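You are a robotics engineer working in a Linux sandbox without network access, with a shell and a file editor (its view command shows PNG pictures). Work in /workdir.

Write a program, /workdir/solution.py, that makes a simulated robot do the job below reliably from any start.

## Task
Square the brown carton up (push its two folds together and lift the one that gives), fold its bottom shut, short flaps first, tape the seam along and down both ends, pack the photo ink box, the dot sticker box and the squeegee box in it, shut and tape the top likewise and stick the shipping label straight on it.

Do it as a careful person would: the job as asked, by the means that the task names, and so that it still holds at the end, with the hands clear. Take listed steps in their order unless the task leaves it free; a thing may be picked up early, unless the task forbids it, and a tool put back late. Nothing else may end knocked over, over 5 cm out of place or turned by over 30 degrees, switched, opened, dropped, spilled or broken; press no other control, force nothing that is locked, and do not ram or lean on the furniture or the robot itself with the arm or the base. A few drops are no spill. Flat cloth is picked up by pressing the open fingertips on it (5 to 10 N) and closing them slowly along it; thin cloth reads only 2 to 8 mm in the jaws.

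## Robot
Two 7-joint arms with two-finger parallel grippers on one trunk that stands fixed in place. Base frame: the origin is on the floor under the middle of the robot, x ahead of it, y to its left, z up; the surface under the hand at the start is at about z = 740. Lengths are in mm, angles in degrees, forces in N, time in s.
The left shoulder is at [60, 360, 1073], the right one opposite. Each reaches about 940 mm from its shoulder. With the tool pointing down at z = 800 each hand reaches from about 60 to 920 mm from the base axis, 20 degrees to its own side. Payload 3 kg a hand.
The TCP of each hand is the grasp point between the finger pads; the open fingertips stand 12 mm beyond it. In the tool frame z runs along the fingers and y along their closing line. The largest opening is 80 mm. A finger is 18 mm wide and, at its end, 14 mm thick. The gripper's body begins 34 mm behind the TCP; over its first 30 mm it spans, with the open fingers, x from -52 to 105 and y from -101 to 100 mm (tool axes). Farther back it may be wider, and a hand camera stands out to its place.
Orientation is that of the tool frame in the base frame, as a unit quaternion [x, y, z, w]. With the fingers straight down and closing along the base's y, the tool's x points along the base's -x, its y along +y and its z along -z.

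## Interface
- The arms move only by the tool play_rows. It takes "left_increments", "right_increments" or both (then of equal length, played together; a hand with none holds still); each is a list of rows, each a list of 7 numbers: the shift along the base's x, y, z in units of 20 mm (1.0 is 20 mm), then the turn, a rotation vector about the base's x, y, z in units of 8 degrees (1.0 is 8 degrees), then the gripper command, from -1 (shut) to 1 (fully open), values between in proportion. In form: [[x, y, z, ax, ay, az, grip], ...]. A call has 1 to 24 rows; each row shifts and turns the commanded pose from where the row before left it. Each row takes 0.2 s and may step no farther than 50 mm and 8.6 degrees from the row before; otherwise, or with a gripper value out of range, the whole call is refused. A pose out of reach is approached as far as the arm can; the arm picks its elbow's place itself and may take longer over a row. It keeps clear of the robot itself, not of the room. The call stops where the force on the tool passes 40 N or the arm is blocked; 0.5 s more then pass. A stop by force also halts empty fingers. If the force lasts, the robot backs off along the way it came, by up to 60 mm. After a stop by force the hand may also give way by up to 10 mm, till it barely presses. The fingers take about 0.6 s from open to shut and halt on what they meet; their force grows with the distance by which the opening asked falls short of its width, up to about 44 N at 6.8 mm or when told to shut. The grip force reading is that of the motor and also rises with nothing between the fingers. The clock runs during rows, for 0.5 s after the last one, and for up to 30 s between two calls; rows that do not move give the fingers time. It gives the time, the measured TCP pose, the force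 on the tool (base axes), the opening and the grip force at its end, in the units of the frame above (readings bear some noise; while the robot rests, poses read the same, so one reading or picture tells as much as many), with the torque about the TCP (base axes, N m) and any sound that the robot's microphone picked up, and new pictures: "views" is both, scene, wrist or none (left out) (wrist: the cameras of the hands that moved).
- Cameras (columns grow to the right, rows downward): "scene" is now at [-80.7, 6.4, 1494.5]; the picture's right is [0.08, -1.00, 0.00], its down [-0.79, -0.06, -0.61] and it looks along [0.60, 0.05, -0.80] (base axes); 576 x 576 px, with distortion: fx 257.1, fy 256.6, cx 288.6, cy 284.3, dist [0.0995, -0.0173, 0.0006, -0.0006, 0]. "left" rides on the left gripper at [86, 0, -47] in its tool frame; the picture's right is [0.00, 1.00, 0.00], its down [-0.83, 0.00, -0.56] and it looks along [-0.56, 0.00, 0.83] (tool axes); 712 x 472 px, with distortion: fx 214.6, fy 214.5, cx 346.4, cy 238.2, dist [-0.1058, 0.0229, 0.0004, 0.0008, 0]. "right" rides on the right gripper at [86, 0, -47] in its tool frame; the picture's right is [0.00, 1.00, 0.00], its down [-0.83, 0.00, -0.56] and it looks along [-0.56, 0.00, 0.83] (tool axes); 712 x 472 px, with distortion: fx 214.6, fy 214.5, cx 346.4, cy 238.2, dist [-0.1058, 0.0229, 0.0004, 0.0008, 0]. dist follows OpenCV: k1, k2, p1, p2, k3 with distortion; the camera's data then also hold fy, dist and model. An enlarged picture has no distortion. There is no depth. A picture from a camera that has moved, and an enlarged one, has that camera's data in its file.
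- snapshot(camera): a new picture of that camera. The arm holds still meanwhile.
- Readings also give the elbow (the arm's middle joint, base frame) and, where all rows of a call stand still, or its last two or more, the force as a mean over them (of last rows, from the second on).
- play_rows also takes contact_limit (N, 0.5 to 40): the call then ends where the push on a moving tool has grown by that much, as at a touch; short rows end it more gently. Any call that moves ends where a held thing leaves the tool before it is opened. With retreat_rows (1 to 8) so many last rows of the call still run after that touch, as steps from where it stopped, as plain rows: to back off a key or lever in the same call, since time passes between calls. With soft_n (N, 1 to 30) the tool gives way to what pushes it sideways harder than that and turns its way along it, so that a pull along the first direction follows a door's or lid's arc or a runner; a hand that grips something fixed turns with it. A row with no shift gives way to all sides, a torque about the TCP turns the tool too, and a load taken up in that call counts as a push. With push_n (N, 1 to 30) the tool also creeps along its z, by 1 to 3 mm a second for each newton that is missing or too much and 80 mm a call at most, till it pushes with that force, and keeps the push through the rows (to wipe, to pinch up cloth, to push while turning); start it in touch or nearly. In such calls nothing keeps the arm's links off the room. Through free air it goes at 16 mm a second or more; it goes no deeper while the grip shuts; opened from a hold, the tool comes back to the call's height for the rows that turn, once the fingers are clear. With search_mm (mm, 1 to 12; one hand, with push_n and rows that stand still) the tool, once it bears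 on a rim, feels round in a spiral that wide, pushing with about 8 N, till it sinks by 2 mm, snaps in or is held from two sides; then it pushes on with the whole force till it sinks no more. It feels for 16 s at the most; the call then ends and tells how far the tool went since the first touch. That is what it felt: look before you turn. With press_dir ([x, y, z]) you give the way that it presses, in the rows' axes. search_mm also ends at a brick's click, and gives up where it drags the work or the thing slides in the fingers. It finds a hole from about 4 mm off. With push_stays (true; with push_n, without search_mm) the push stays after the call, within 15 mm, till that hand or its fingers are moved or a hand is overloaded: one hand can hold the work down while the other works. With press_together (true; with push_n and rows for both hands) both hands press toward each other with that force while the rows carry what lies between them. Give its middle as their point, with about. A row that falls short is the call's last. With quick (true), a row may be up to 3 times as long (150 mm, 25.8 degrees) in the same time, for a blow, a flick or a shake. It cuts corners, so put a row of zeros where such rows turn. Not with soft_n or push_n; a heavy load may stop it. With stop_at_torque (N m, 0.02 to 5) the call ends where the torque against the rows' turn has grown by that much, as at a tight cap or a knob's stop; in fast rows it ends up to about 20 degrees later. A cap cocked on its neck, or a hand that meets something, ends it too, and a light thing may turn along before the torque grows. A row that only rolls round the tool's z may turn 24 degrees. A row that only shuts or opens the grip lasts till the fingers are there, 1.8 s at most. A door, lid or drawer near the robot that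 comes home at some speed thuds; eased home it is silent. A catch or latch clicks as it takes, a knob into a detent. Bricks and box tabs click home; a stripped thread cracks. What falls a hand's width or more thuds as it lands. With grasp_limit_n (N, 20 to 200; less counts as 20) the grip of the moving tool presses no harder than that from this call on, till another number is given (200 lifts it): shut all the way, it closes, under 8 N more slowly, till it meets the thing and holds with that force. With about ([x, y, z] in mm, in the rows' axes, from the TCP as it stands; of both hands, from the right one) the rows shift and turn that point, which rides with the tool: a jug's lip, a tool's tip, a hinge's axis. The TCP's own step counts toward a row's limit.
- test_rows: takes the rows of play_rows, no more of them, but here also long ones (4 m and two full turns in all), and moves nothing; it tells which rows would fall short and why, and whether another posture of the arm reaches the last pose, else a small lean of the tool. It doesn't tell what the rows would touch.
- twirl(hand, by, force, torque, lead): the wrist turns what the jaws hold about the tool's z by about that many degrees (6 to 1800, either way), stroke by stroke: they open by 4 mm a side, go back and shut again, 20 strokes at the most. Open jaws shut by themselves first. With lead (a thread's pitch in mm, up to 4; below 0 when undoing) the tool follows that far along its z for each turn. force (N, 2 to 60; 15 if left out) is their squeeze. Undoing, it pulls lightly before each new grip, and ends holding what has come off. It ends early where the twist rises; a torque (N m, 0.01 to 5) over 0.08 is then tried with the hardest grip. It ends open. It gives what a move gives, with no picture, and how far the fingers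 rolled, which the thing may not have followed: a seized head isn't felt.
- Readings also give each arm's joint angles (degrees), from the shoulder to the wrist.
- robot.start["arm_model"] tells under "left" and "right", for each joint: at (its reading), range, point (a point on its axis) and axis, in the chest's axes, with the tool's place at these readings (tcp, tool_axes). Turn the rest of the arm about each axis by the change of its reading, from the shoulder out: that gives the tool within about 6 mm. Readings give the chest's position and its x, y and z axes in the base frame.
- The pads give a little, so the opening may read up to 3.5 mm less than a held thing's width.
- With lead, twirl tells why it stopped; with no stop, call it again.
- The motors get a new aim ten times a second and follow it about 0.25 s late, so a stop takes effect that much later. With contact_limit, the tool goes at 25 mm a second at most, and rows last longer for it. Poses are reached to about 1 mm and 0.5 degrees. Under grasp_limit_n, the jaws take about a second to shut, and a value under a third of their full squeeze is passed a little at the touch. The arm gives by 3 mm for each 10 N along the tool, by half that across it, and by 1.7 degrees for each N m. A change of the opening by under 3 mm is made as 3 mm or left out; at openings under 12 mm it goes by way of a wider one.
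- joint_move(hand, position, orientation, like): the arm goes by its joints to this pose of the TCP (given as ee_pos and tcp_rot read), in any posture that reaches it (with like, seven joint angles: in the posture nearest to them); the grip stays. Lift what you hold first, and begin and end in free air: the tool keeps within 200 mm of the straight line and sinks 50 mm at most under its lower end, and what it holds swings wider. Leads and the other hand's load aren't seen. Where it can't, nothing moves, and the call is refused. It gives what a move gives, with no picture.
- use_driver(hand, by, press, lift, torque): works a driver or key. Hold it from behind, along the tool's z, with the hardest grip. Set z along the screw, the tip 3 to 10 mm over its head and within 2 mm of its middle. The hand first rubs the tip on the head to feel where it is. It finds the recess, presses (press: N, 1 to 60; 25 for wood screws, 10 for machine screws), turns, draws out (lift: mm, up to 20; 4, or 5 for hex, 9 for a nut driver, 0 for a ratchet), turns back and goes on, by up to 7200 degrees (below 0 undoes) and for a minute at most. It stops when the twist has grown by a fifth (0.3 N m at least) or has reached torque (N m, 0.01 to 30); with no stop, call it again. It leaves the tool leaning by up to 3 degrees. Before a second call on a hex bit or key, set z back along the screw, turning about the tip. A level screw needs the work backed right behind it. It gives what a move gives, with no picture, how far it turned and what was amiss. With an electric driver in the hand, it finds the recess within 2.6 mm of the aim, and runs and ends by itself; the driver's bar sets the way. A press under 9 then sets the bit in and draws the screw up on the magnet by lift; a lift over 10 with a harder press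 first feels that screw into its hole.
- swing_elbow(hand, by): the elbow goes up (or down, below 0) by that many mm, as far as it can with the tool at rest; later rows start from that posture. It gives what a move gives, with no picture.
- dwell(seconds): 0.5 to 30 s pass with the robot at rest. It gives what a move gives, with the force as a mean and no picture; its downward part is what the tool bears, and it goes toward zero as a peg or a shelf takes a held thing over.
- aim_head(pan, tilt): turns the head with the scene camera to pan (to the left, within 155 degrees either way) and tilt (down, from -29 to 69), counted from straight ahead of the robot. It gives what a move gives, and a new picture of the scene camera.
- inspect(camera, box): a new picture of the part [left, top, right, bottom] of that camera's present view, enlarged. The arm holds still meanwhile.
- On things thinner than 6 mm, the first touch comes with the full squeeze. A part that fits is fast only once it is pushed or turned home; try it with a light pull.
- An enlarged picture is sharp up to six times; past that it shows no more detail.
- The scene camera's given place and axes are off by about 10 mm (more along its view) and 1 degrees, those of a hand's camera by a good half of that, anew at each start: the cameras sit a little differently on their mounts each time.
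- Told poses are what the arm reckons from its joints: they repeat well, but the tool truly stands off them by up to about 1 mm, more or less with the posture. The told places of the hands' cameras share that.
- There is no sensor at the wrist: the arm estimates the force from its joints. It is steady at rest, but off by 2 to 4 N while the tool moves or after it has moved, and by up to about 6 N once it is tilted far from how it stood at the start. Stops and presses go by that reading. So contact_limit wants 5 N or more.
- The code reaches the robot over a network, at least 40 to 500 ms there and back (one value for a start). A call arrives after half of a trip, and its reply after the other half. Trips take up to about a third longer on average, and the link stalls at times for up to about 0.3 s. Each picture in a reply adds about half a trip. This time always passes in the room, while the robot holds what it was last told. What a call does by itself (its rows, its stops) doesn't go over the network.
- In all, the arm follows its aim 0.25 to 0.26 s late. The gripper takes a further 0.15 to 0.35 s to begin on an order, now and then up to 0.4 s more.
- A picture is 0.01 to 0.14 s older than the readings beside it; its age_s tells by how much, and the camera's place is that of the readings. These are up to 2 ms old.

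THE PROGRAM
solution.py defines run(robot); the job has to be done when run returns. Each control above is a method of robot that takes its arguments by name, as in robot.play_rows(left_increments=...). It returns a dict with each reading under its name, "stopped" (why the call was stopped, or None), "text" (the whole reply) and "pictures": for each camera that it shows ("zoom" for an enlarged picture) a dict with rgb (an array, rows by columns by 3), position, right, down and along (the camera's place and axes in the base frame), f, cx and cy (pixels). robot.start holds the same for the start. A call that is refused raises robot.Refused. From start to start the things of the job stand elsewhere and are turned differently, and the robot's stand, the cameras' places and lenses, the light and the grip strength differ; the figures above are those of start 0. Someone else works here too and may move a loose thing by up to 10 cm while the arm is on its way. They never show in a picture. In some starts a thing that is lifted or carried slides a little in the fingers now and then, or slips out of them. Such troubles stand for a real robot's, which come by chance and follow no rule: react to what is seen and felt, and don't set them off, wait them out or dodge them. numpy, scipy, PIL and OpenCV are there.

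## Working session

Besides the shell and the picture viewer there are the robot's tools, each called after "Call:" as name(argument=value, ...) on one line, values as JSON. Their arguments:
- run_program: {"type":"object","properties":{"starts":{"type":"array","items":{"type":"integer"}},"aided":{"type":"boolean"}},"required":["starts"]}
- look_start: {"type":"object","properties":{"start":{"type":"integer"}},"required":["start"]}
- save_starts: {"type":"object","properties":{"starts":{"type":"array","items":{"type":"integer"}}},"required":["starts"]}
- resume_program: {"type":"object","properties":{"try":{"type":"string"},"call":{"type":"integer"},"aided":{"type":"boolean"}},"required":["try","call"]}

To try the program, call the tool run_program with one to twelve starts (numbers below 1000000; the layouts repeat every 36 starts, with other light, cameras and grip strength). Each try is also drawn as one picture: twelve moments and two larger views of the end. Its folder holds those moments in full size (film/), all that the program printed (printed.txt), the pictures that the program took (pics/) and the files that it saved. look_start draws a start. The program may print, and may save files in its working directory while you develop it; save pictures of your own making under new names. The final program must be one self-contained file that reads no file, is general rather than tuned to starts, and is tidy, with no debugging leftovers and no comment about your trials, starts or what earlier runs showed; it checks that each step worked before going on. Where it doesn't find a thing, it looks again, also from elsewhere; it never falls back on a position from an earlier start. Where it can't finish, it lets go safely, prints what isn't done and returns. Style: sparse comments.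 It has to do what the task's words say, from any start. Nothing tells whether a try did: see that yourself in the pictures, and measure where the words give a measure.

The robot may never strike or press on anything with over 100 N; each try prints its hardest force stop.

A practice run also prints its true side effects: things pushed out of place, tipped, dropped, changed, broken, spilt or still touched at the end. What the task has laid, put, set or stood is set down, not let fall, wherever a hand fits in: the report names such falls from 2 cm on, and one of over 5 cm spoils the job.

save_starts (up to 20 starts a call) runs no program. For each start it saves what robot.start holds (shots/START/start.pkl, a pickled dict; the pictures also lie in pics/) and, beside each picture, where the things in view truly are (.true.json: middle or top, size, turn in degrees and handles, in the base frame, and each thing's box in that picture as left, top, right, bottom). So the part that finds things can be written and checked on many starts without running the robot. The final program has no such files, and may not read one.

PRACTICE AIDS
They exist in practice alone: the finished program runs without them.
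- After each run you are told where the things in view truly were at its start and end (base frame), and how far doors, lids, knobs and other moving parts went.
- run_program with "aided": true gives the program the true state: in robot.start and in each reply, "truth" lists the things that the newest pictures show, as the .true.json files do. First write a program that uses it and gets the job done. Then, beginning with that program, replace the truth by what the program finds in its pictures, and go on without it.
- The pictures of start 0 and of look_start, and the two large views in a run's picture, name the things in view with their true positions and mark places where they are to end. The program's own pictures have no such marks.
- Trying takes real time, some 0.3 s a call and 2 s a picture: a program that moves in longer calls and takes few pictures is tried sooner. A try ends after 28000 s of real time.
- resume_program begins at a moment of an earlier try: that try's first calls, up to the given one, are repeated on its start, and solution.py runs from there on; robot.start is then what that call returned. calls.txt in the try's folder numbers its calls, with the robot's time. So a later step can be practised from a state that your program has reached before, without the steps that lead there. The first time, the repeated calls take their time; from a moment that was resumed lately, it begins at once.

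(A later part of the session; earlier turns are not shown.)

```bash
cd /workdir; cat src/20_things* src/30_poses* src/40_job*
```

```text
CARD=3.5
ITEMS={'photo ink box':(105,42,42),'dot sticker box':(58,56,38),'squeegee box':(90,54,24)}
SIZES=dict(ITEMS,feeder=(120,118,75))
LABEL_HEIGHT=75

class Thing:
    def like(self,**changes):
        other=copy.deepcopy(self); vars(other).update(changes)
        return other
    def near(self,other,mm=12,degrees=6): return norm(self.middle-other.middle)<mm and abs(wrap(self.yaw-other.yaw))<degrees

class Block(Thing):
    """A box that stands on the table, or on something of the given height."""
    def __init__(self,name,middle,yaw,base=0): self.name,self.middle,self.yaw,self.base,self.size=name,on_table(middle),yaw,base,vec(*SIZES[name])
    def box(self): return Box(self.middle+Z*(self.base+self.size[2]/2),spin(self.yaw),self.size/2)
    def outline(self): return self.middle+(shell(-self.size/2,self.size/2,20)+Z*self.size[2]/2)@spin(self.yaw).T

class Carton(Thing):
    """Lying, its middle is that of the wall it lies on. The flaps are the upper ones: left, right, far, near."""
    def __init__(self,middle,yaw,stance='lying',skew=2,flaps=(0,0,0,0)): self.middle,self.yaw,self.stance,self.skew,self.flaps=on_table(middle),yaw,stance,skew,vec(*flaps)
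    @property
    def left(self): return -heading(self.yaw)
    @property
    def far(self): return heading(self.yaw+90)
    @property
    def top(self): return 178.75 if self.stance=='inverted' else 104.75
    @property
    def ceiling(self): return TABLE+50+(160*sin(self.skew) if self.stance=='lying' else self.top+75*cos(self.flaps).max())
    def at(self,along,across,up=0): return self.middle+self.left*along+self.far*across+Z*(self.top+up)
    def outline(self):
        """Points round its foot."""
        side=-self.left*cos(self.skew)+self.far*sin(self.skew)
        if self.stance=='lying': return self.middle-self.left*75+shell((-180,-126,0),(180,126,10),20)@spin(self.yaw).T
        return self.middle+shell((-108,-78,0),(108,78,10),20)@np.array([self.left,side,Z])
    def plates(self):
        u,v,up,base=-self.left,self.far,Z,self.middle+Z*(self.top-52.5)
        if self.stance=='lying':
            v,up=Z,-self.far; base=self.middle+u*75*cos(self.skew)+Z*(75*sin(self.skew)+CARD+2)
        side=u*cos(self.skew)+v*sin(self.skew); out=u*sin(self.skew)-v*cos(self.skew); plates=[]
        walls=[(-105*u-1.75*out,-out,side,75,72,0),(105*u+1.75*out,out,side,75,72,0),(75*side+1.75*v,v,u,106,105,1.75),(-75*side-1.75*v,-v,u,106,105,1.75)]
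        for (offset,normal,edge,half,flap_half,lift),angle in zip(walls,self.flaps):
            plates.append(Box(base+offset,np.column_stack([normal,edge,up]),(1.75,half,50.75)))
            along=up*cos(angle)-normal*sin(angle)
            plates.append(Box(base+offset+up*(49+lift)+along*38.5,np.column_stack([np.cross(edge,along),edge,along]),(1.75,flap_half,38.5)))
            if self.stance!='upright': plates.append(Box(base+offset-up*88.5,np.column_stack([normal,edge,up]),(1.75,flap_half,37.75)))
        return plates

class Gun(Thing):
    """The tape gun. Its x runs from the middle of the handle toward the roller, and z is up where it lies."""
    ROLLER=vec(235,-33,0)
    ROLL=vec(127,25,0)
    GRIP=vec(35,0,0),lean(vec(1,0,0),30)
    def __init__(self,middle,yaw): self.middle,self.yaw=on_table(middle),yaw
    def boxes(self):
        parts=(((0,0,29),(60,12,17)),((127,25,29),(55,55,29)),((160,-20,29),(90,28,29)))
        return [Box(self.middle+spin(self.yaw)@vec(*middle),spin(self.yaw),half) for middle,half in parts]
    def grasp(self,along=35,tilt=30,camera_low=True,roll=0,height=29):
        axis=heading(self.yaw)
        return self.middle+Z*height+axis*along,turn(axis,roll)@lean(axis,tilt,camera_low),60

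def both(pose): return {h:pose(h) for h in HANDS}
def right_only(poses): return [dict(right=pose) for pose in poses]

def camera_hand(target,toward,tilt,distance):
    """The hand's camera looks at the target from that far, tipped from the vertical toward a level direction."""
    R=lean(toward,tilt-34)
    return target-distance*(toward*sin(tilt)-Z*cos(tilt))-R@vec(86,0,-47),R,80

ASIDE=dict(left=(vec(330,330,1080),lean(heading(-35),10),80),right=(vec(480,-520,1060),lean(heading(25),10),80))

def drag_hands(k,z): return dict(left=(k.middle+k.left*55+Z*z,lean(-k.left,8),0),right=(k.middle-k.left*180+Z*z,lean(k.left,0,False),0))

def fold_hands(k,angle,squeeze=None,z=0,lag=None):
    """Fingers against the two folds of the lying carton; the right one carries its fold up."""
    u=-k.left; x=80*np.clip((angle-25)/65,0,1)**1.3; late=np.clip((angle-45)/45,0,1); tilt=6+30*late; R=lean(u,tilt)
    if squeeze is None: squeeze=np.interp(angle,[8,25,40],[9,3,0])
    if lag is not None: x,late=80,1
    left=k.middle+u*(x+0.8*squeeze-105)+Z*(2.2+18*sin(tilt)+np.interp(angle,[10,30],[0,2.5])+z)-12*R[:,2]+9*R[:,0]
    right=k.middle+u*(x-1.2*squeeze+114+150*cos(angle))+Z*(9+150*sin(angle)-8*late+z)
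    return dict(left=(left,R,50),right=(right,lean(-u,-4,False),50))

def pinch_hands(k,opening=0,z=0,out=75):
    """Each hand on one long flap of the upturned carton."""
    wall=75*(k.far*sin(k.skew)-k.left*cos(k.skew))+1.75*k.far
    return both(lambda h:(k.middle-SIDE[h]*(wall-k.left*out)+Z*(240+z),lean(-k.left*SIDE[h],28),opening))

def short_hands(k,x,z):
    """The back of a finger x inside each short flap's crease."""
    def hand(h):
        inward=-SIDE[h]*k.left; R=frame(inward*sin(10)-Z*cos(10),-k.far)
        return k.at(0,0,z-4.5)+inward*(x-105)-40*(inward*cos(10)+Z*sin(10))-12*R[:,2],R,80
    return both(hand)

def hold_hand(k,z): return tip(k.at(0,-42,z),lean(k.far,8),80)
def far_hand(k,across,z): return tip(k.at(70,across,z),lean(spin(np.interp(across,[65,150],[45,60]))@-k.far,45))
def near_hand(k,across,z): return tip(k.at(-50,-across,z),lean(k.far,12))
def straddle_hand(k,z): return tip(k.at(52,0,z),lean(spin(45)@-k.far,45),70)
def beside_hand(k,z): return tip(k.at(40,60,z),lean(spin(25)@-k.far,40))

def long_arc(angle):
    flared=[(165,22),(158,22),(150,22),(141,27),(133,32),(120,42),(107,52)] if angle<-8 else [(130,57),(118,57),(106,57)]
    return flared+[(95,57),(85,57),(75,55),(65,50),(56,41),(49,31),(44,20),(40,9),(38,2),(38,-1)]

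def long_steps(k):
    far,near=long_arc(k.flaps[2]),long_arc(k.flaps[3])
    steps=[dict(left=far_hand(k,*far[0]),right=hold_hand(k,100)),dict(right=hold_hand(k,-21))]+[dict(left=far_hand(k,*p)) for p in far[::3]]
    steps+=right_only([hold_hand(k,100),near_hand(k,near[0][0],90),near_hand(k,*near[0]),near_hand(k,*near[-1])])
    return steps+[dict(left=straddle_hand(k,-6))]

def gun_hand(k,grip,along,up,pitch):
    """The right hand's pose for the roller's axle over the seam, with the handle ahead and pitched up."""
    x=-cos(pitch)*k.left-sin(pitch)*Z; y=-sin(pitch)*k.left+cos(pitch)*Z; axes=np.column_stack([x,y,np.cross(x,y)])
    return k.at(along,0,up+1.75)+axes@(grip[0]-Gun.ROLLER),axes@grip[1],0

def roller_hand(k,grip,run,pitch,press,drag=2):
    """The same for a point run mm along the tape from mid seam, aimed so that the yielding arm presses with that force."""
    end=np.sign(run); over=abs(run)-108.5; normal=heading(90-end*90*np.clip(over/20,0,1))[:2]
    axle=vec(end*min(abs(run),108.5),-max(over-20,0))+12*normal
    force=press*normal-drag*vec(normal[1],-normal[0])
    lever=200*vec(-sin(pitch),cos(pitch))-33*vec(cos(pitch),sin(pitch))
    along,up=axle-0.25*(force-(0,3.5))-4.4e-5*(force@lever-315*cos(pitch))*lever
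    return gun_hand(k,grip,along,up,pitch)

def tape_steps(k,grip):
    first=[(-150,20,98),(-112,-52,100),(-112,5,100),(-105,9,80),(-40,10,80)]; rest=[(110,9,75),(135,14,60),(130,-4,36),(114,-58,34),(195,-10,55),(170,70,75),(0,90,85)]
    steps=right_only(gun_hand(k,grip,*p) for p in first)+[dict(left=p) for p in (straddle_hand(k,25),beside_hand(k,20),beside_hand(k,-8))]
    return steps+right_only(gun_hand(k,grip,*p) for p in rest)

def clamp_hands(middle,yaw,turned,tilt,squeeze):
    """Both hands' open fingertips on the end walls of a carton that is turned about its seam."""
    up=turn(-heading(yaw),turned)@Z
    def hand(h):
        inward=SIDE[h]*heading(yaw); R=frame(inward*cos(tilt)-up*sin(tilt),-up)
        return middle-inward*(108.5-squeeze+9*abs(sin(tilt)))-12*R[:,2],R,80
    return both(hand)

def flare_hands(k,long,angle,z=0):
    """A finger inside each short or each long flap; of the long ones the left hand takes the near one."""
    def hand(h):
        out,R=SIDE[h]*k.left,lean(k.far,0)
        if long: out,R=(-k.far,lean(-k.left,38,False)) if h=='left' else (k.far,turn(k.left,-10)@lean(k.left,0,False))
        point=k.at(15*long,0,3.5*long-3.25)+out*(106.75-30*long+54*sin(angle)-2*cos(angle))+Z*(54*cos(angle)+2*sin(angle)+9*abs(R[2,0])+z)
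        return point+40*R[:,1]*np.sign(R[:,1]@out)-12*R[:,2],R,80
    return both(hand)

def block_hand(block,angle,tilt,offset=0,roll=0,camera_low=False):
    """A grasp from above, with the fingers tipped toward that angle from the block's length and that far from its middle."""
    toward=heading(block.yaw+angle); R=turn(toward,roll)@lean(toward,tilt,camera_low)
    depth=min(14+27*abs(sin(roll)),block.size[2]-3-9*sin(tilt)-50*abs(sin(roll)))
    return block.middle+Z*(block.base+block.size[2]-depth)+toward*offset-12*R[:,2],R,80

def expect(condition,otherwise):
    if not condition: raise Trouble(otherwise)

class Job:
    def __init__(self,bot,eye):
        self.bot,self.eye=bot,eye
        self.corner=self.along=self.back=self.carton=self.gun=self.gun_home=self.grip=None
        self.blocks={}; self.packed={}
    def place(self,along,back): return self.corner+self.along*along+self.back*back
    def outward(self,spot): return bearing(spot-self.bot.arm['left'].points[1])
    def furnish(self):
        """The wall, with the leaflets that stand before it."""
        slope=self.back*sin(20)+Z*cos(20); face=np.cross(self.along,slope)
        self.bot.room=[Box(self.place(0,900)+Z*600,np.column_stack([self.along,self.back,Z]),(2000,200,900)),
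                       Box(self.place(850,485)+slope*140-face*100,np.column_stack([self.along,slope,face]),(700,140,100))]
    @property
    def ceiling(self): return max(self.carton.ceiling,TABLE+LABEL_HEIGHT+50)
    def others(self,but=None): return [b.box() for b in self.blocks.values() if b is not but]+self.gun.boxes()
    def choose(self,wish,carton_at,steps_of,overhang=15,turns=(0,)):
        """The carton nearest to a wished place that the hands can work on, clear of everything else."""
        best=None; things=self.others()
        shifts=sorted(itertools.product(range(-120,46,15),range(-60,46,15),turns),key=lambda s:norm(vec(*s)*(1,1,3)))
        for shift in shifts:
            value=-norm(vec(*shift)*(1,1,3))/15
            if best and value<=best[0]: break
            k=carton_at(self.place(*np.add(wish,shift[:2]))); k.yaw+=shift[2]; steps=steps_of(k); foot=k.outline()
            value+=min(0,self.bot.spare(steps)-25)+min(0,((foot-self.corner)@self.back).min()+overhang)
            if best and value<=best[0]: continue
            low=[pose for step in steps for pose in step.values() if pose[0][2]<TABLE+200]
            gap=min([box.distance(foot).min() for box in things]+[clearance(low,things) if low else 99])
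            value+=min(0,gap-12)*0.7
            if not best or value>best[0]: best=value,k
        return best[1]
    def taping_place(self,stance,flaps=(0,0,0,0)):
        def steps(k):
            work=long_steps(k)+tape_steps(k,Gun.GRIP)
            if stance=='upright': return work+[clamp_hands(k.middle+Z*70,k.yaw,180,-46,-30)]
            return work+[pinch_hands(k.like(skew=a)) for a in (90,133)]+[short_hands(k,-25,58),clamp_hands(k.middle+Z*100,k.yaw,0,46,-20)]
        return self.choose((340,165),lambda spot:Carton(spot,self.outward(spot)+PAR['dy'],stance,90,flaps),steps)
    def packing_place(self):
        def steps(k): return [flare_hands(k,long,a) for long in (0,1) for a in (-12,90,118)]+[short_hands(k,-98,20),clamp_hands(k.middle+Z*85,k.yaw,180,-36,-20)]
        return self.choose((410,120),lambda spot:Carton(spot,self.outward(spot)+PAR['py'],'upright',90),steps,turns=(0,-8))

    def look(self,thing): self.eye.find(self,thing)
    def hover(self,thing,steps_of,later_of=lambda:None):
        """Brings the hands above their work on a thing and looks, again if it has moved meanwhile; then on to the first step."""
        for _ in range(3):
            was=thing.like(); self.bot.enter(self.bot.plan(steps_of(),self.ceiling,later_of())); self.look(thing)
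            if thing.near(was): return self.bot.go(steps_of()[0])
        raise Trouble('the thing does not stay in its place')

    def drag(self):
        """Draws the flat carton to a clear place."""
        k=self.carton; bot=self.bot
        def steps(c): return [fold_hands(c,2,-12)]+[fold_hands(c,a) for a in (40,55,70,80,92)]+[fold_hands(c,30,0,30,True)]
        goal=self.choose((360,130),lambda spot:Carton(spot,bearing(self.along)),steps,50,(0,-6,-12))
        if k.near(goal): return
        self.hover(k,lambda:[drag_hands(k,50),drag_hands(k,20),drag_hands(goal,20)])
        bot.go(drag_hands(k,20),step=8); bot.go(drag_hands(goal,20),step=15,swing=3); bot.go(drag_hands(goal,90))
        k.middle,k.yaw=goal.middle,goal.yaw; self.look(k)
        expect(k.near(goal,25,8),'the flat carton did not come along')

    def open_up(self):
        """Pushes the two folds together and lifts the right one, at first by little so that it gives before the whole carton tilts."""
        k=self.carton; bot=self.bot
        self.hover(k,lambda:[fold_hands(k,2,-12,25)]+[fold_hands(k,a) for a in (2,40,70,92)]+[fold_hands(k,30,0,30,True)])
        bot.go(fold_hands(k,2,-12,0.5),step=10); bot.go(fold_hands(k,2,0),step=6); bot.go(fold_hands(k,2,5),step=3)
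        start=[fold_hands(k,a,s) for a,s in zip((3,4,5,6,6,6,6,6,6,6),(5,5,6,6,7,8,9,10,10,10))]
        bot.play(start+[fold_hands(k,a) for a in (7,8,9,10.5,12,14,16,18,20,22.5,25)])
        bot.play([fold_hands(k,a) for a in 25+67*ease(16)])
        bot.play(right_only(fold_hands(k,a,0,lag=True)['right'] for a in 92-62*ease(10)))
        bot.go(dict(left=(bot.aim['left'][0]+k.left*40+Z*120,lean(-k.left,10),50),right=shifted(bot.aim['right'],Z*30-k.left*3)))
        k.middle,k.skew=k.middle-k.left*80,41; self.look(k)
        expect(k.skew>25,'the carton stayed flat')

    def stand(self):
        """Takes the carton by its upper bottom flap and stands it bottom up."""
        k=self.carton; bot=self.bot
        goal=self.choose((375,150),lambda spot:k.like(middle=spot,stance='inverted',skew=k.skew+6),lambda c:[pinch_hands(c),pinch_hands(c,34,55,55)],0)
        def path():
            rise=150*sin(k.skew)+7; grasp=k.middle-k.left*75*cos(k.skew)-k.far*102+Z*rise,frame(k.far,k.left),60
            hang=goal.middle+goal.far*(rise/2+6)+Z*228,spin(goal.yaw-k.yaw)@turn(k.left,90)@grasp[1],0
            return right_only([shifted(grasp,Z*10-k.far*70),grasp,shifted(grasp,Z*120,0),shifted(hang,Z*44),hang])
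        self.hover(k,lambda:[dict(path()[0],left=ASIDE['left'])]+path()[1:]); steps=path()
        bot.go(steps[1],step=20); bot.grip('right',0)
        expect(0.8<bot.width('right')<8,'the flap is not in the fingers')
        bot.go(steps[2],step=30); bot.go(steps[3]); bot.go(steps[4],step=12,contact_limit=12)
        bot.grip('right',50); bot.go(dict(right=shifted(bot.aim['right'],Z*90)))
        self.carton=goal; self.look(goal)

    def square(self):
        """Pinches both long flaps, carries the carton to the taping place and shears it past square, so that it springs back square."""
        k=self.carton; bot=self.bot; goal=self.taping_place('inverted')
        def sheared(skew,*args): return pinch_hands(goal.like(skew=skew),*args)
        def partway(x): return k.like(middle=k.middle+(goal.middle-k.middle)*x,yaw=k.yaw+(goal.yaw-k.yaw)*x,skew=k.skew+(92-k.skew)*x)
        self.hover(k,lambda:[pinch_hands(k,34,55,55),pinch_hands(k),sheared(92),sheared(135),sheared(92,40,60,100)])
        bot.go(pinch_hands(k,34,0,55),step=25); bot.go(pinch_hands(k,12,0,55)); bot.go(pinch_hands(k,12),step=10); bot.go(pinch_hands(k),hold=1)
        expect(all(0.8<bot.width(h)<8 for h in HANDS),'a flap is not in the fingers')
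        bot.play([pinch_hands(partway(x),0,4*min(1,4*x,4-4*x)) for x in ease(14)])
        bot.play([sheared(a) for a in 92+43*ease(9)]); bot.play([sheared(a) for a in 135-43*ease(9)])
        bot.go(sheared(92,40)); bot.go(sheared(92,40,60,100))
        self.carton=goal; self.look(goal)
        expect(abs(goal.skew-90)<7,'the carton is not square')

    def fold_short(self):
        """Folds both short flaps at once and past flat, so that they stay low."""
        k=self.carton; bot=self.bot
        arc=[(-25,58),(-16,58),(-4,56),(8,52),(20,45),(30,35),(36,22),(38,8),(36,-4),(32,-13),(28,-19),(25,-22)]
        if k.flaps[:2].min()<-8: arc=[(-98,20),(-86,20),(-76,30),(-61,44),(-43,53)]+arc
        back=[(25,-15),(25,0),(25,20),(20,50),(10,90),(0,110)]
        self.hover(k,lambda:[short_hands(k,*p) for p in arc[::3]+back[-1:]])
        bot.play([short_hands(k,*p) for p in arc[1:]]); bot.play([short_hands(k,*p) for p in back])
        k.flaps[:2]=65; self.look(k)
        expect(k.flaps[:2].min()>40,'a short flap still stands')

    def fold_long(self):
        """The right hand holds the short flaps flush for the far flap, then folds the near one. The left ends holding both."""
        k=self.carton; bot=self.bot; far,near=long_arc(k.flaps[2]),long_arc(k.flaps[3])
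        self.hover(k,lambda:long_steps(k),lambda:tape_steps(k,Gun.GRIP))
        if k.flaps[2:].max()<20: bot.go(dict(right=hold_hand(k,-21)),step=25)
        bot.play([dict(left=far_hand(k,*p)) for p in far[1:]])
        bot.go(dict(left=far_hand(k,38,-6),right=hold_hand(k,100)))
        bot.go(dict(right=near_hand(k,near[0][0]+5,95))); k.flaps[:3]=90; self.look(k)
        bot.go(dict(right=near_hand(k,*near[0])))
        bot.play(right_only(near_hand(k,*p) for p in near[1:]+[(38,-3)]))
        k.flaps[3]=90; self.look(k)
        bot.go(dict(left=shifted(far_hand(k,38,33),0,70))); bot.go(dict(left=straddle_hand(k,33))); bot.go(dict(left=straddle_hand(k,-6)),step=15)
        bot.go(dict(right=shifted(near_hand(k,60,150),-k.left*80))); self.look(k)
        expect(k.flaps[2:].min()>75,'a long flap is not down')
```

```bash
cd /workdir; cat src/50_tape* src/60_pack* src/70_label* src/90_run*
```

```text
    def gun_holds(self,*guns):
        """Paths for sliding the gun by the end of its handle through these places, the roomiest first."""
        found=[]
        for along,tilt,roll in itertools.product((-30,-42),(25,35,45),(0,-8,-15,-22)):
            how=along,tilt,False,roll,29-roll/3; holds=[gun.grasp(*how) for gun in guns]; spare=self.bot.spare(right_only(holds))
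            if spare>6 and hand_points(holds[0])[:,2].min()>TABLE+5: found.append((min(spare,25)+roll/2+along/4,how))
        return [how for _,how in sorted(found,reverse=True)]
    def move_gun(self,goal):
        gun=self.gun; bot=self.bot; holds=self.gun_holds(gun,goal); expect(holds,'the tape gun is out of reach')
        def path():
            a,b=gun.grasp(*holds[0]),goal.grasp(*holds[0])
            return right_only([shifted(a,-60*a[1][:,2]),a,shifted(b,0,0),shifted(b,-60*b[1][:,2])])
        self.hover(gun,path); steps=path()
        bot.go(steps[1],step=15); bot.grip('right',0); expect(bot.width('right')>15,'the handle is not in the fingers')
        bot.go(steps[2],step=12); bot.grip('right',60); bot.go(steps[3])
        gun.middle,gun.yaw=goal.middle,goal.yaw; self.look(gun)
    def take_gun(self):
        bot=self.bot; gun=self.gun; self.look(gun)
        if bot.arm['right'].spare(gun.grasp())<12:
            nearer=(gun.like(middle=gun.middle-(self.along*0.5+self.back*0.87)*pull) for pull in range(10,400,10))
            self.move_gun(next(g for g in nearer if bot.arm['right'].spare(g.grasp())>25))
        def path():
            grasp=gun.grasp(); back=heading(gun.yaw)
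            return right_only([shifted(grasp,Z*60-back*15),shifted(grasp,Z*30),grasp,shifted(grasp,Z*30,0),shifted(grasp,Z*280-back*120,0)])
        self.hover(gun,path); steps=path()
        bot.go(steps[1]); bot.go(steps[2],step=15); bot.grip('right',0)
        expect(19<bot.width('right')<26,'the handle is not in the fingers')
        self.hold_gun(Gun.GRIP); bot.go(steps[3],step=4); bot.go(steps[4],step=30)
    def hold_gun(self,grip):
        self.grip=grip
        self.bot.arm['right'].load=(np.array([Gun.ROLL,Gun.ROLLER])-grip[0])@grip[1] if grip else Arm.EMPTY
    def roll(self,*keys):
        """Rolls through keys of (run, pitch, press[, drag])."""
        poses=[]
        for a,b in zip(keys,keys[1:]):
            n=int(max(abs(b[0]-a[0])/(3.5 if 108<abs(a[0]+b[0])/2<129 else 9),abs(b[1]-a[1])/5))+1
            poses+=[roller_hand(self.carton,self.grip,*(vec(*a)+(vec(*b)-a)*i/n)) for i in range(1,n+1)]
        self.bot.play(right_only(poses))
    def tape(self):
        """One strip: up the right end, along the seam and down the left end, where it is torn off."""
        bot=self.bot; k=self.carton
        def gun(*where): return dict(right=gun_hand(k,self.grip,*where))
        bot.ready(tape_steps(k,self.grip),self.ceiling)
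        self.hold_gun(self.eye.gun_grip(self))
        bot.go(gun(-150,20,98)); bot.go(gun(-135,-55,100),hold=2); hanging=bot.force('right')[2]; bot.heard=''
        self.roll((-181,100,-6,0),(-180,100,0,0),(-179.5,100,3,0),(-179,100,6,0))
        self.roll((-179,100,6),(-128.5,100,6))
        self.roll((-128.5,100,6),(-118,90,6),(-108.5,80,12),(-100,80,15))
        for _ in range(4):
            lack=15-(bot.force('right')[2]-hanging)
            if abs(lack)<3: break
            self.grip=self.grip[0]+vec(0.25*lack,0,0),self.grip[1]; bot.go(dict(right=roller_hand(k,self.grip,-100,80,15)),hold=2)
        self.roll((-100,80,15),(-40,80,15))
        bot.go(dict(left=straddle_hand(k,25))); bot.go(dict(left=beside_hand(k,20))); bot.go(dict(left=beside_hand(k,-8)),step=8)
        self.roll((-40,80,15),(60,79,15),(100,77,14),(108.5,76,11))
        corner=[(119,9,75),(124,9,73),(130,11,68),(135,13,60),(136,10,52),(135,6,44),(134,2,38),(132,-2,34),(128,-3,34),(124,-3,34),(120,-3,34),(117,-3,34),(114.5,-3,34)]
        bot.play([gun(*p) for p in corner])
        self.roll((138,34,7),(180,34,7))
        for where in ((140,-45,40),(195,-10,55),(170,70,75),(0,90,85)): bot.go(gun(*where),swing=6)
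        bot.go(dict(left=beside_hand(k,25))); bot.go(dict(left=shifted(beside_hand(k,100),k.left*130)))
    def park_gun(self):
        bot=self.bot; axes=spin(self.gun.yaw)
        rest=self.gun.middle+Z*29+axes@self.grip[0],axes@self.grip[1],0; over=shifted(rest,Z*110-axes[:,0]*40)
        bot.ready(right_only([shifted(rest,Z*250-axes[:,0]*120),over,rest]),self.ceiling)
        bot.go(dict(right=over)); bot.go(dict(right=shifted(rest,Z*40)),step=25); bot.go(dict(right=rest),step=8,contact_limit=8)
        bot.grip('right',60); self.hold_gun(None); bot.go(dict(right=shifted(over,0,60)))
    def check_tape(self):
        k=self.carton
        self.bot.ready([both(lambda h:camera_hand(k.at(108*SIDE[h],0,-30),-k.left*SIDE[h],50,230))],self.ceiling)
        self.look(k); self.eye.taped(self)
    def return_gun(self):
        gun,home=self.gun,self.gun_home; self.look(gun)
        if gun.near(home,15,8): return
        goals=(home.like(middle=home.middle+(gun.middle-home.middle)*x) for x in np.linspace(0,1,11))
        self.move_gun(next((goal for goal in goals if self.gun_holds(gun,goal)),home))
        expect(gun.near(home,45,25),'the tape gun is not back in its place')

    def flip(self):
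        """Clamps the carton by its ends and turns it over onto the packing place."""
        k=self.carton; bot=self.bot; goal=self.packing_place()
        def yaw(): return k.yaw+(k.skew-90)/2
        def before(squeeze): return clamp_hands(k.middle+Z*100,yaw(),0,46,squeeze)
        def after(squeeze,z=0): return clamp_hands(goal.middle+Z*(85+z),goal.yaw,180,-36,squeeze)
        def carry(mid,mid_yaw,way):
            steps=[clamp_hands(k.middle+(mid-k.middle)*x*x+Z*(100+110*x),yaw()+(mid_yaw-yaw())*x,0,46-10*x,6) for x in ease(10)]
            steps+=[clamp_hands(mid+Z*210,mid_yaw,way*180*x,36-66*x,6) for x in ease(27)]
            return steps+[clamp_hands(goal.middle+(mid-goal.middle)*x*x+Z*(94+116*x),goal.yaw+(mid_yaw-goal.yaw)*x,180,6*x-36,6) for x in 1-ease(11)]
        def path(how): return [before(-20),before(0)]+carry(*how)[::3]+[after(0),after(-40,120)]
        mids=[(k.middle+goal.middle)/2+vec(x,0,0) for x in (0,-50)]
        ways=[(mid,self.outward(mid)+a,way) for a,way in ((-37,1),(-25,1),(-50,1),(-37,-1),(-25,-1),(-12,1),(-12,-1)) for mid in mids]
        how=bot.best(((path(how),how) for how in ways),self.ceiling)[1]
        self.hover(k,lambda:path(how))
        bot.go(before(0),step=10); bot.go(before(6),step=3); bot.play(carry(*how))
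        bot.go(after(4),step=3); bot.go(after(-5),step=5); bot.go(after(-30,30)); bot.go(after(-40,120))
        self.carton=goal; self.look(goal)

    def flare(self):
        """Bends all four top flaps outward, opposite ones together, so that a hand gets down to the floor."""
        k=self.carton; bot=self.bot
        for long in (0,1):
            def hands(*args): return flare_hands(k,long,*args)
            pair=slice(2*long,2*long+2)
            if k.flaps[pair].max()<-45: continue
            self.hover(k,lambda:[hands(-12,40),hands(-12),hands(60),hands(118),hands(43,100)])
            bot.go(hands(-12),step=25)
            bot.play([hands(a) for a in 130*ease(14)-12]); bot.play([hands(a) for a in 118-75*ease(7)]); bot.go(hands(43,100))
            k.flaps[pair]=-62
        bot.go(dict(left=shifted(bot.aim['left'],k.left*150+Z*30))); bot.ready([dict(left=ASIDE['left'])],self.ceiling); self.look(k)
        expect(k.flaps.max()<-45,'a top flap still stands')

    def slide(self):
        """Clamps the upright carton and slides it to the taping place."""
        k=self.carton; bot=self.bot; goal=self.taping_place('upright',k.flaps)
        def hands(x,squeeze,z=0): return clamp_hands(k.middle+(goal.middle-k.middle)*x+Z*(70+z),k.yaw+(goal.yaw-k.yaw)*x,180,-46,squeeze)
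        if k.near(goal,20,5): return
        self.hover(k,lambda:[hands(0,-20),hands(0,0),hands(1,0),hands(1,-30,130)])
        bot.go(hands(0,0),step=10); bot.go(hands(0,4),step=3); bot.go(hands(1,4),step=20); bot.go(hands(1,-5),step=5); bot.go(hands(1,-30,130))
        k.middle,k.yaw=goal.middle,goal.yaw; self.look(k)

    def way_out(self,grasp,things,away):
        """The direction out of a grasp that has the most room, and that room."""
        ways=[]; floor=hand_points(grasp)[-len(PALM):,2].min()-TABLE
        for slant in (0*Z,unit(away)*0.5,-grasp[1][:,2]*(1,1,0)):
            gap=clearance([shifted(grasp,(Z+slant)*z) for z in (0,30,60,90,120)],things)
            ways.append((min(gap,floor,12),Z+slant))
            if gap>=12 or gap<0 and clearance([grasp],things)<0: break
        return max(ways,key=lambda way:way[0])
    def grasps(self,h,block,hows,k,things,room=4,spare=10):
        """(room, how, way out) for those ways of taking a box that fit, given as (turn, tilt, offset, roll, camera low)."""
        found=[]; things=things+k.plates()+self.bot.room
        for how in hows:
            grasp=block_hand(block,*how); reach=self.bot.arm[h].spare(grasp)
            if reach>spare:
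                gap,out=self.way_out(grasp,things,block.middle-k.middle)
                if gap>room: found.append((gap+min(reach,25)/2-how[1]/20-abs(how[2])/10-abs(how[3])/3,how,out))
        return sorted(found,key=lambda x:-x[0])
    def packing_grasps(self,block,k,things,*margins):
        turns=range(0,360,90 if block.size[0]<65 else 180)
        return self.grasps('right',block,[(a,tilt,offset,0,False) for a in turns for tilt,offset in ((14,5),(22,12))],k,things,*margins)
    def moving_grasps(self,block,things):
        hows=list(itertools.product((0,180),(0,15,30,42),(0,-20,20) if block.size[0]>65 else (0,),(0,-10,10),(False,True)))
        return sorted(((*found,h) for h in HANDS for found in self.grasps(h,block,hows,self.carton,things)),key=lambda x:-x[0])
    def pick(self,h,block,how,out,onward):
        def path():
            grasp=block_hand(block,*how)
            return [{h:pose} for pose in (shifted(grasp,out*70),shifted(grasp,out*35),grasp,shifted(grasp,out*110,0))]
        bot=self.bot; was=block.like(); bot.enter(bot.plan(path()+onward,self.ceiling)); self.look(block)
        expect(block.near(was),f'the {block.name} has moved'); steps=path()
        bot.go(steps[0]); bot.go(steps[1]); bot.go(steps[2],step=15); bot.grip(h,0)
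        expect(abs(bot.width(h)-block.size[1 if how[0]%180==0 else 0])<6,f'the {block.name} is not in the fingers')
        bot.go(steps[3],step=30)
    def set_down(self,h,pose):
        bot=self.bot; bot.go({h:shifted(pose,Z*35)},step=30); bot.go({h:shifted(pose,-Z*2)},step=10,contact_limit=7)
        expect(bot.pose(h)[0][2]-pose[0][2]<18,'something is in the way of the box')
        bot.grip(h,min(80,bot.width(h)+14)); bot.go({h:shifted(bot.aim[h],Z*60)},step=20)

    def rake(self,block):
        """Pushes a box that the hands can't get round to where they can."""
        bot=self.bot; things=self.others(block); fixed=things+self.carton.plates()+bot.room; choices=[]
        for angle,tilt,pull in itertools.product(block.yaw+np.arange(0,360,45),(10,25,38),(50,90)):
            toward=heading(angle); behind=((block.outline()-block.middle)@toward).max()+block.size[2]*np.tan(np.radians(tilt))+14
            poses=[tip(block.middle+toward*x+Z*z,lean(toward,tilt),30) for x,z in ((behind-10,70),(behind,35),(behind,7),(behind-pull-12,7),(behind-pull-6,70))]
            there=block.like(middle=block.middle-toward*pull); reach,h=max((bot.spare([{h:p} for p in poses]),h) for h in HANDS)
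            gap=min([clearance(poses,fixed)]+[box.distance(there.outline()).min() for box in fixed])
            if reach>6 and gap>4: choices.append((min(gap,12)+min(reach,20)/2+pull/20+5*abs(cos(2*(angle-block.yaw))),h,poses,there))
        for _,h,poses,there in sorted(choices,key=lambda c:-c[0]):
            if not self.moving_grasps(there,things): continue
            plan=bot.plan([{**ASIDE,h:poses[0]}]+[{h:p} for p in poses[1:]],self.ceiling); was=block.like()
            if plan.score<3: continue
            bot.enter(plan); self.look(block); expect(block.near(was,6,6),f'the {block.name} has moved')
            for pose,step in zip(poses,(40,30,10,10,20)): bot.go({h:shifted(pose,block.middle-was.middle)},step=step)
            block.middle=there.middle
            return self.look(block)
        raise Trouble(f'the {block.name} is out of reach')
    def spots(self,block,k):
        """Places near a box from which it can be packed into this carton, clear of the work on the carton."""
        things=self.others(block); feet=np.vstack([c.outline() for c in (k,self.carton,self.taping_place('upright'))])
        places=[self.place(along,back) for along in range(50,531,20) for back in range(60,421,20)]
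        for middle,angle in itertools.product(sorted(places,key=lambda p:norm(p-block.middle)),(90,65,115)):
            there=block.like(middle=middle,yaw=k.yaw+angle)
            if there.box().distance(feet).min()<42 or min(box.distance(there.outline()).min() for box in things)<30: continue
            if self.packing_grasps(there,k,things,10,28): yield there
    def restage(self,block,k):
        """Brings a box to a place from which it can be packed, with either hand."""
        bot=self.bot; things=self.others(block); grasps=self.moving_grasps(block,things)
        if not grasps: return self.rake(block)
        spots=list(itertools.islice(self.spots(block,k),0,24,4)); things+=self.carton.plates()+bot.room
        def choices():
            for (_,how,out,h),there,half_turn in itertools.product(grasps[:10],spots,(0,180)):
                put=shifted(block_hand(there,how[0]+half_turn,how[1],how[2],0,how[4]),0,0); grasp=block_hand(block,*how)
                onward=[{h:p} for p in (bot.raised(h,grasp,self.ceiling),bot.raised(h,put,self.ceiling),put)]
                if bot.arm[h].spare(put)>10 and clearance([shifted(put,Z*z,80) for z in (0,50,100)],things)>5:
                    yield [{**ASIDE,h:shifted(grasp,out*70)},{h:grasp}]+onward,(h,how,out,onward,there)
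        plan,choice=bot.best(itertools.islice(choices(),24),self.ceiling)
        if not plan or plan.score<3: return self.rake(block)
        h,how,out,onward,there=choice; bot.ready([{OTHER[h]:ASIDE[OTHER[h]]}],self.ceiling); self.pick(h,block,how,out,onward)
        bot.go({h:shifted(onward[0][h],0,0)}); bot.go(onward[1],step=35); self.set_down(h,onward[2][h]); bot.go({h:shifted(onward[1][h],0,80)})
        block.middle,block.yaw=there.middle,there.yaw; self.look(block)
    def tidy(self):
        """While the carton is still flat, moves those boxes that could not be packed from where they lie."""
        for _ in range(7):
            k=self.packing_place().like(flaps=vec(*[-62]*4))
            awkward=[b for b in map(self.blocks.get,ITEMS) if not self.packing_grasps(b,k,self.others(b),6,16)]
            if not awkward: return
            self.restage(awkward[-1],k)

    def pack(self,name):
        """The ink box goes to the left end, tipped so that the hand stays in the middle; the others are stacked beside it."""
        k=self.carton; bot=self.bot; block=self.blocks[name]; below=self.packed.get('dot sticker box')
        along,roll,base=(60,24,2*CARD) if name=='photo ink box' else (0,0,CARD+(below.size[2] if below else 0))
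        def put(how):
            width,height=block.size[1:]; tipped=turn(k.far,roll); R=tipped@lean(k.far,how[1],False)
            middle=k.middle+k.left*along+Z*(base+width/2*sin(roll)+height/2*cos(roll))
            return middle+tipped@(Z*(height/2-14)+k.far*how[2])-12*R[:,2],R,0
        def choices():
            grasps=self.packing_grasps(block,k,self.others(block))
            for through,(_,how,out) in itertools.product((True,False),grasps):
                grasp=block_hand(block,*how); onward=right_only([shifted(grasp,out*110+Z*60,0),shifted(put(how),Z*170),put(how)]*through)
                yield right_only([shifted(grasp,out*70),grasp])+onward,(how,out,onward)
        for _ in range(3):
            bot.ready([dict(left=ASIDE['left'])],self.ceiling); self.look(block)
            plan,choice=bot.best(choices(),self.ceiling)
            if plan and plan.score>3: break
            self.restage(block,k)
        else: raise Trouble(f'the {name} is out of reach')
        how=choice[0]; self.pick('right',block,*choice)
        bot.enter(bot.plan(right_only([shifted(put(how),Z*170),put(how)]),self.ceiling+10)); self.look(k)
        bot.go(dict(right=shifted(put(how),Z*150))); self.set_down('right',put(how)); bot.go(dict(right=shifted(put(how),Z*170,80)))
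        block.middle,block.yaw,block.base=k.middle+k.left*(along+9*bool(roll)),k.yaw+90+how[0]%180,base
        self.packed[name]=self.blocks.pop(name); self.eye.packed(self,block)

    def label(self):
        """Peels the label off the feeder by its free end, lays it along the near top flap, far end first, and presses it down."""
        k=self.carton; bot=self.bot; feeder=self.blocks['feeder']; self.look(feeder)
        def pinch(point,toward,pitch,side,opening):
            z=toward*cos(pitch)-Z*sin(pitch)
            return dict(left=(point-12*z,frame(z,side*np.cross(Z,toward)),opening))
        def fetch(side,x,z,opening=0):
            toward=heading(feeder.yaw+90)
            return pinch(feeder.middle+toward*(x-82)+Z*(LABEL_HEIGHT+z),toward,40,side,opening)
        def lay(side,along,z,pitch=45,opening=0): return pinch(k.at(along,-36,z),-k.left,pitch,side,opening)
        def press(along,z): return dict(right=tip(k.at(along,-36,z),lean(k.left,25),30))
        def path(side):
            carry=[fetch(side,16,0),fetch(side,-40,170),lay(side,60,130),lay(side,39,12),press(-45,0),lay(side,160,120),press(48,0)]
            return [{**fetch(side,-20,0,40),**press(-120,120)}]+carry
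        side=bot.best([(path(side),side) for side in (1,-1)],self.ceiling)[1]
        self.hover(feeder,lambda:path(side))
        bot.go(fetch(side,16,0,40),step=10); bot.go(fetch(side,16,5),hold=3)
        for x,z in ((12,12),(4,24),(-6,42),(-25,72)): bot.go(fetch(side,x,z),step=8)
        bot.go(fetch(side,-40,170),step=20); bot.go(lay(side,60,130),step=30,swing=6)
        self.look(k); self.eye.label(self,'held')
        for where in ((20,100,40),(8,78,40),(14,66,40),(26,45,40),(36,25,42),(39,14,45)): bot.go(lay(side,*where),step=8)
        def dab(along):
            bot.go(press(along,12)); bot.go(press(along,-2.5),step=6)
        dab(-45); bot.go(press(-45,12)); dab(-18)
        bot.go(lay(side,39,22,45,16),hold=2); bot.go(lay(side,80,24,45,16),step=6); bot.go(lay(side,160,120,45,16))
        for last,along in ((-18,4),(4,26),(26,48)): bot.go(press(last,12)); dab(along)
        bot.go(press(48,20)); bot.go(press(-60,110)); self.look(k); self.eye.label(self,'done')

PAR=dict(dy=-15,py=-5)
```

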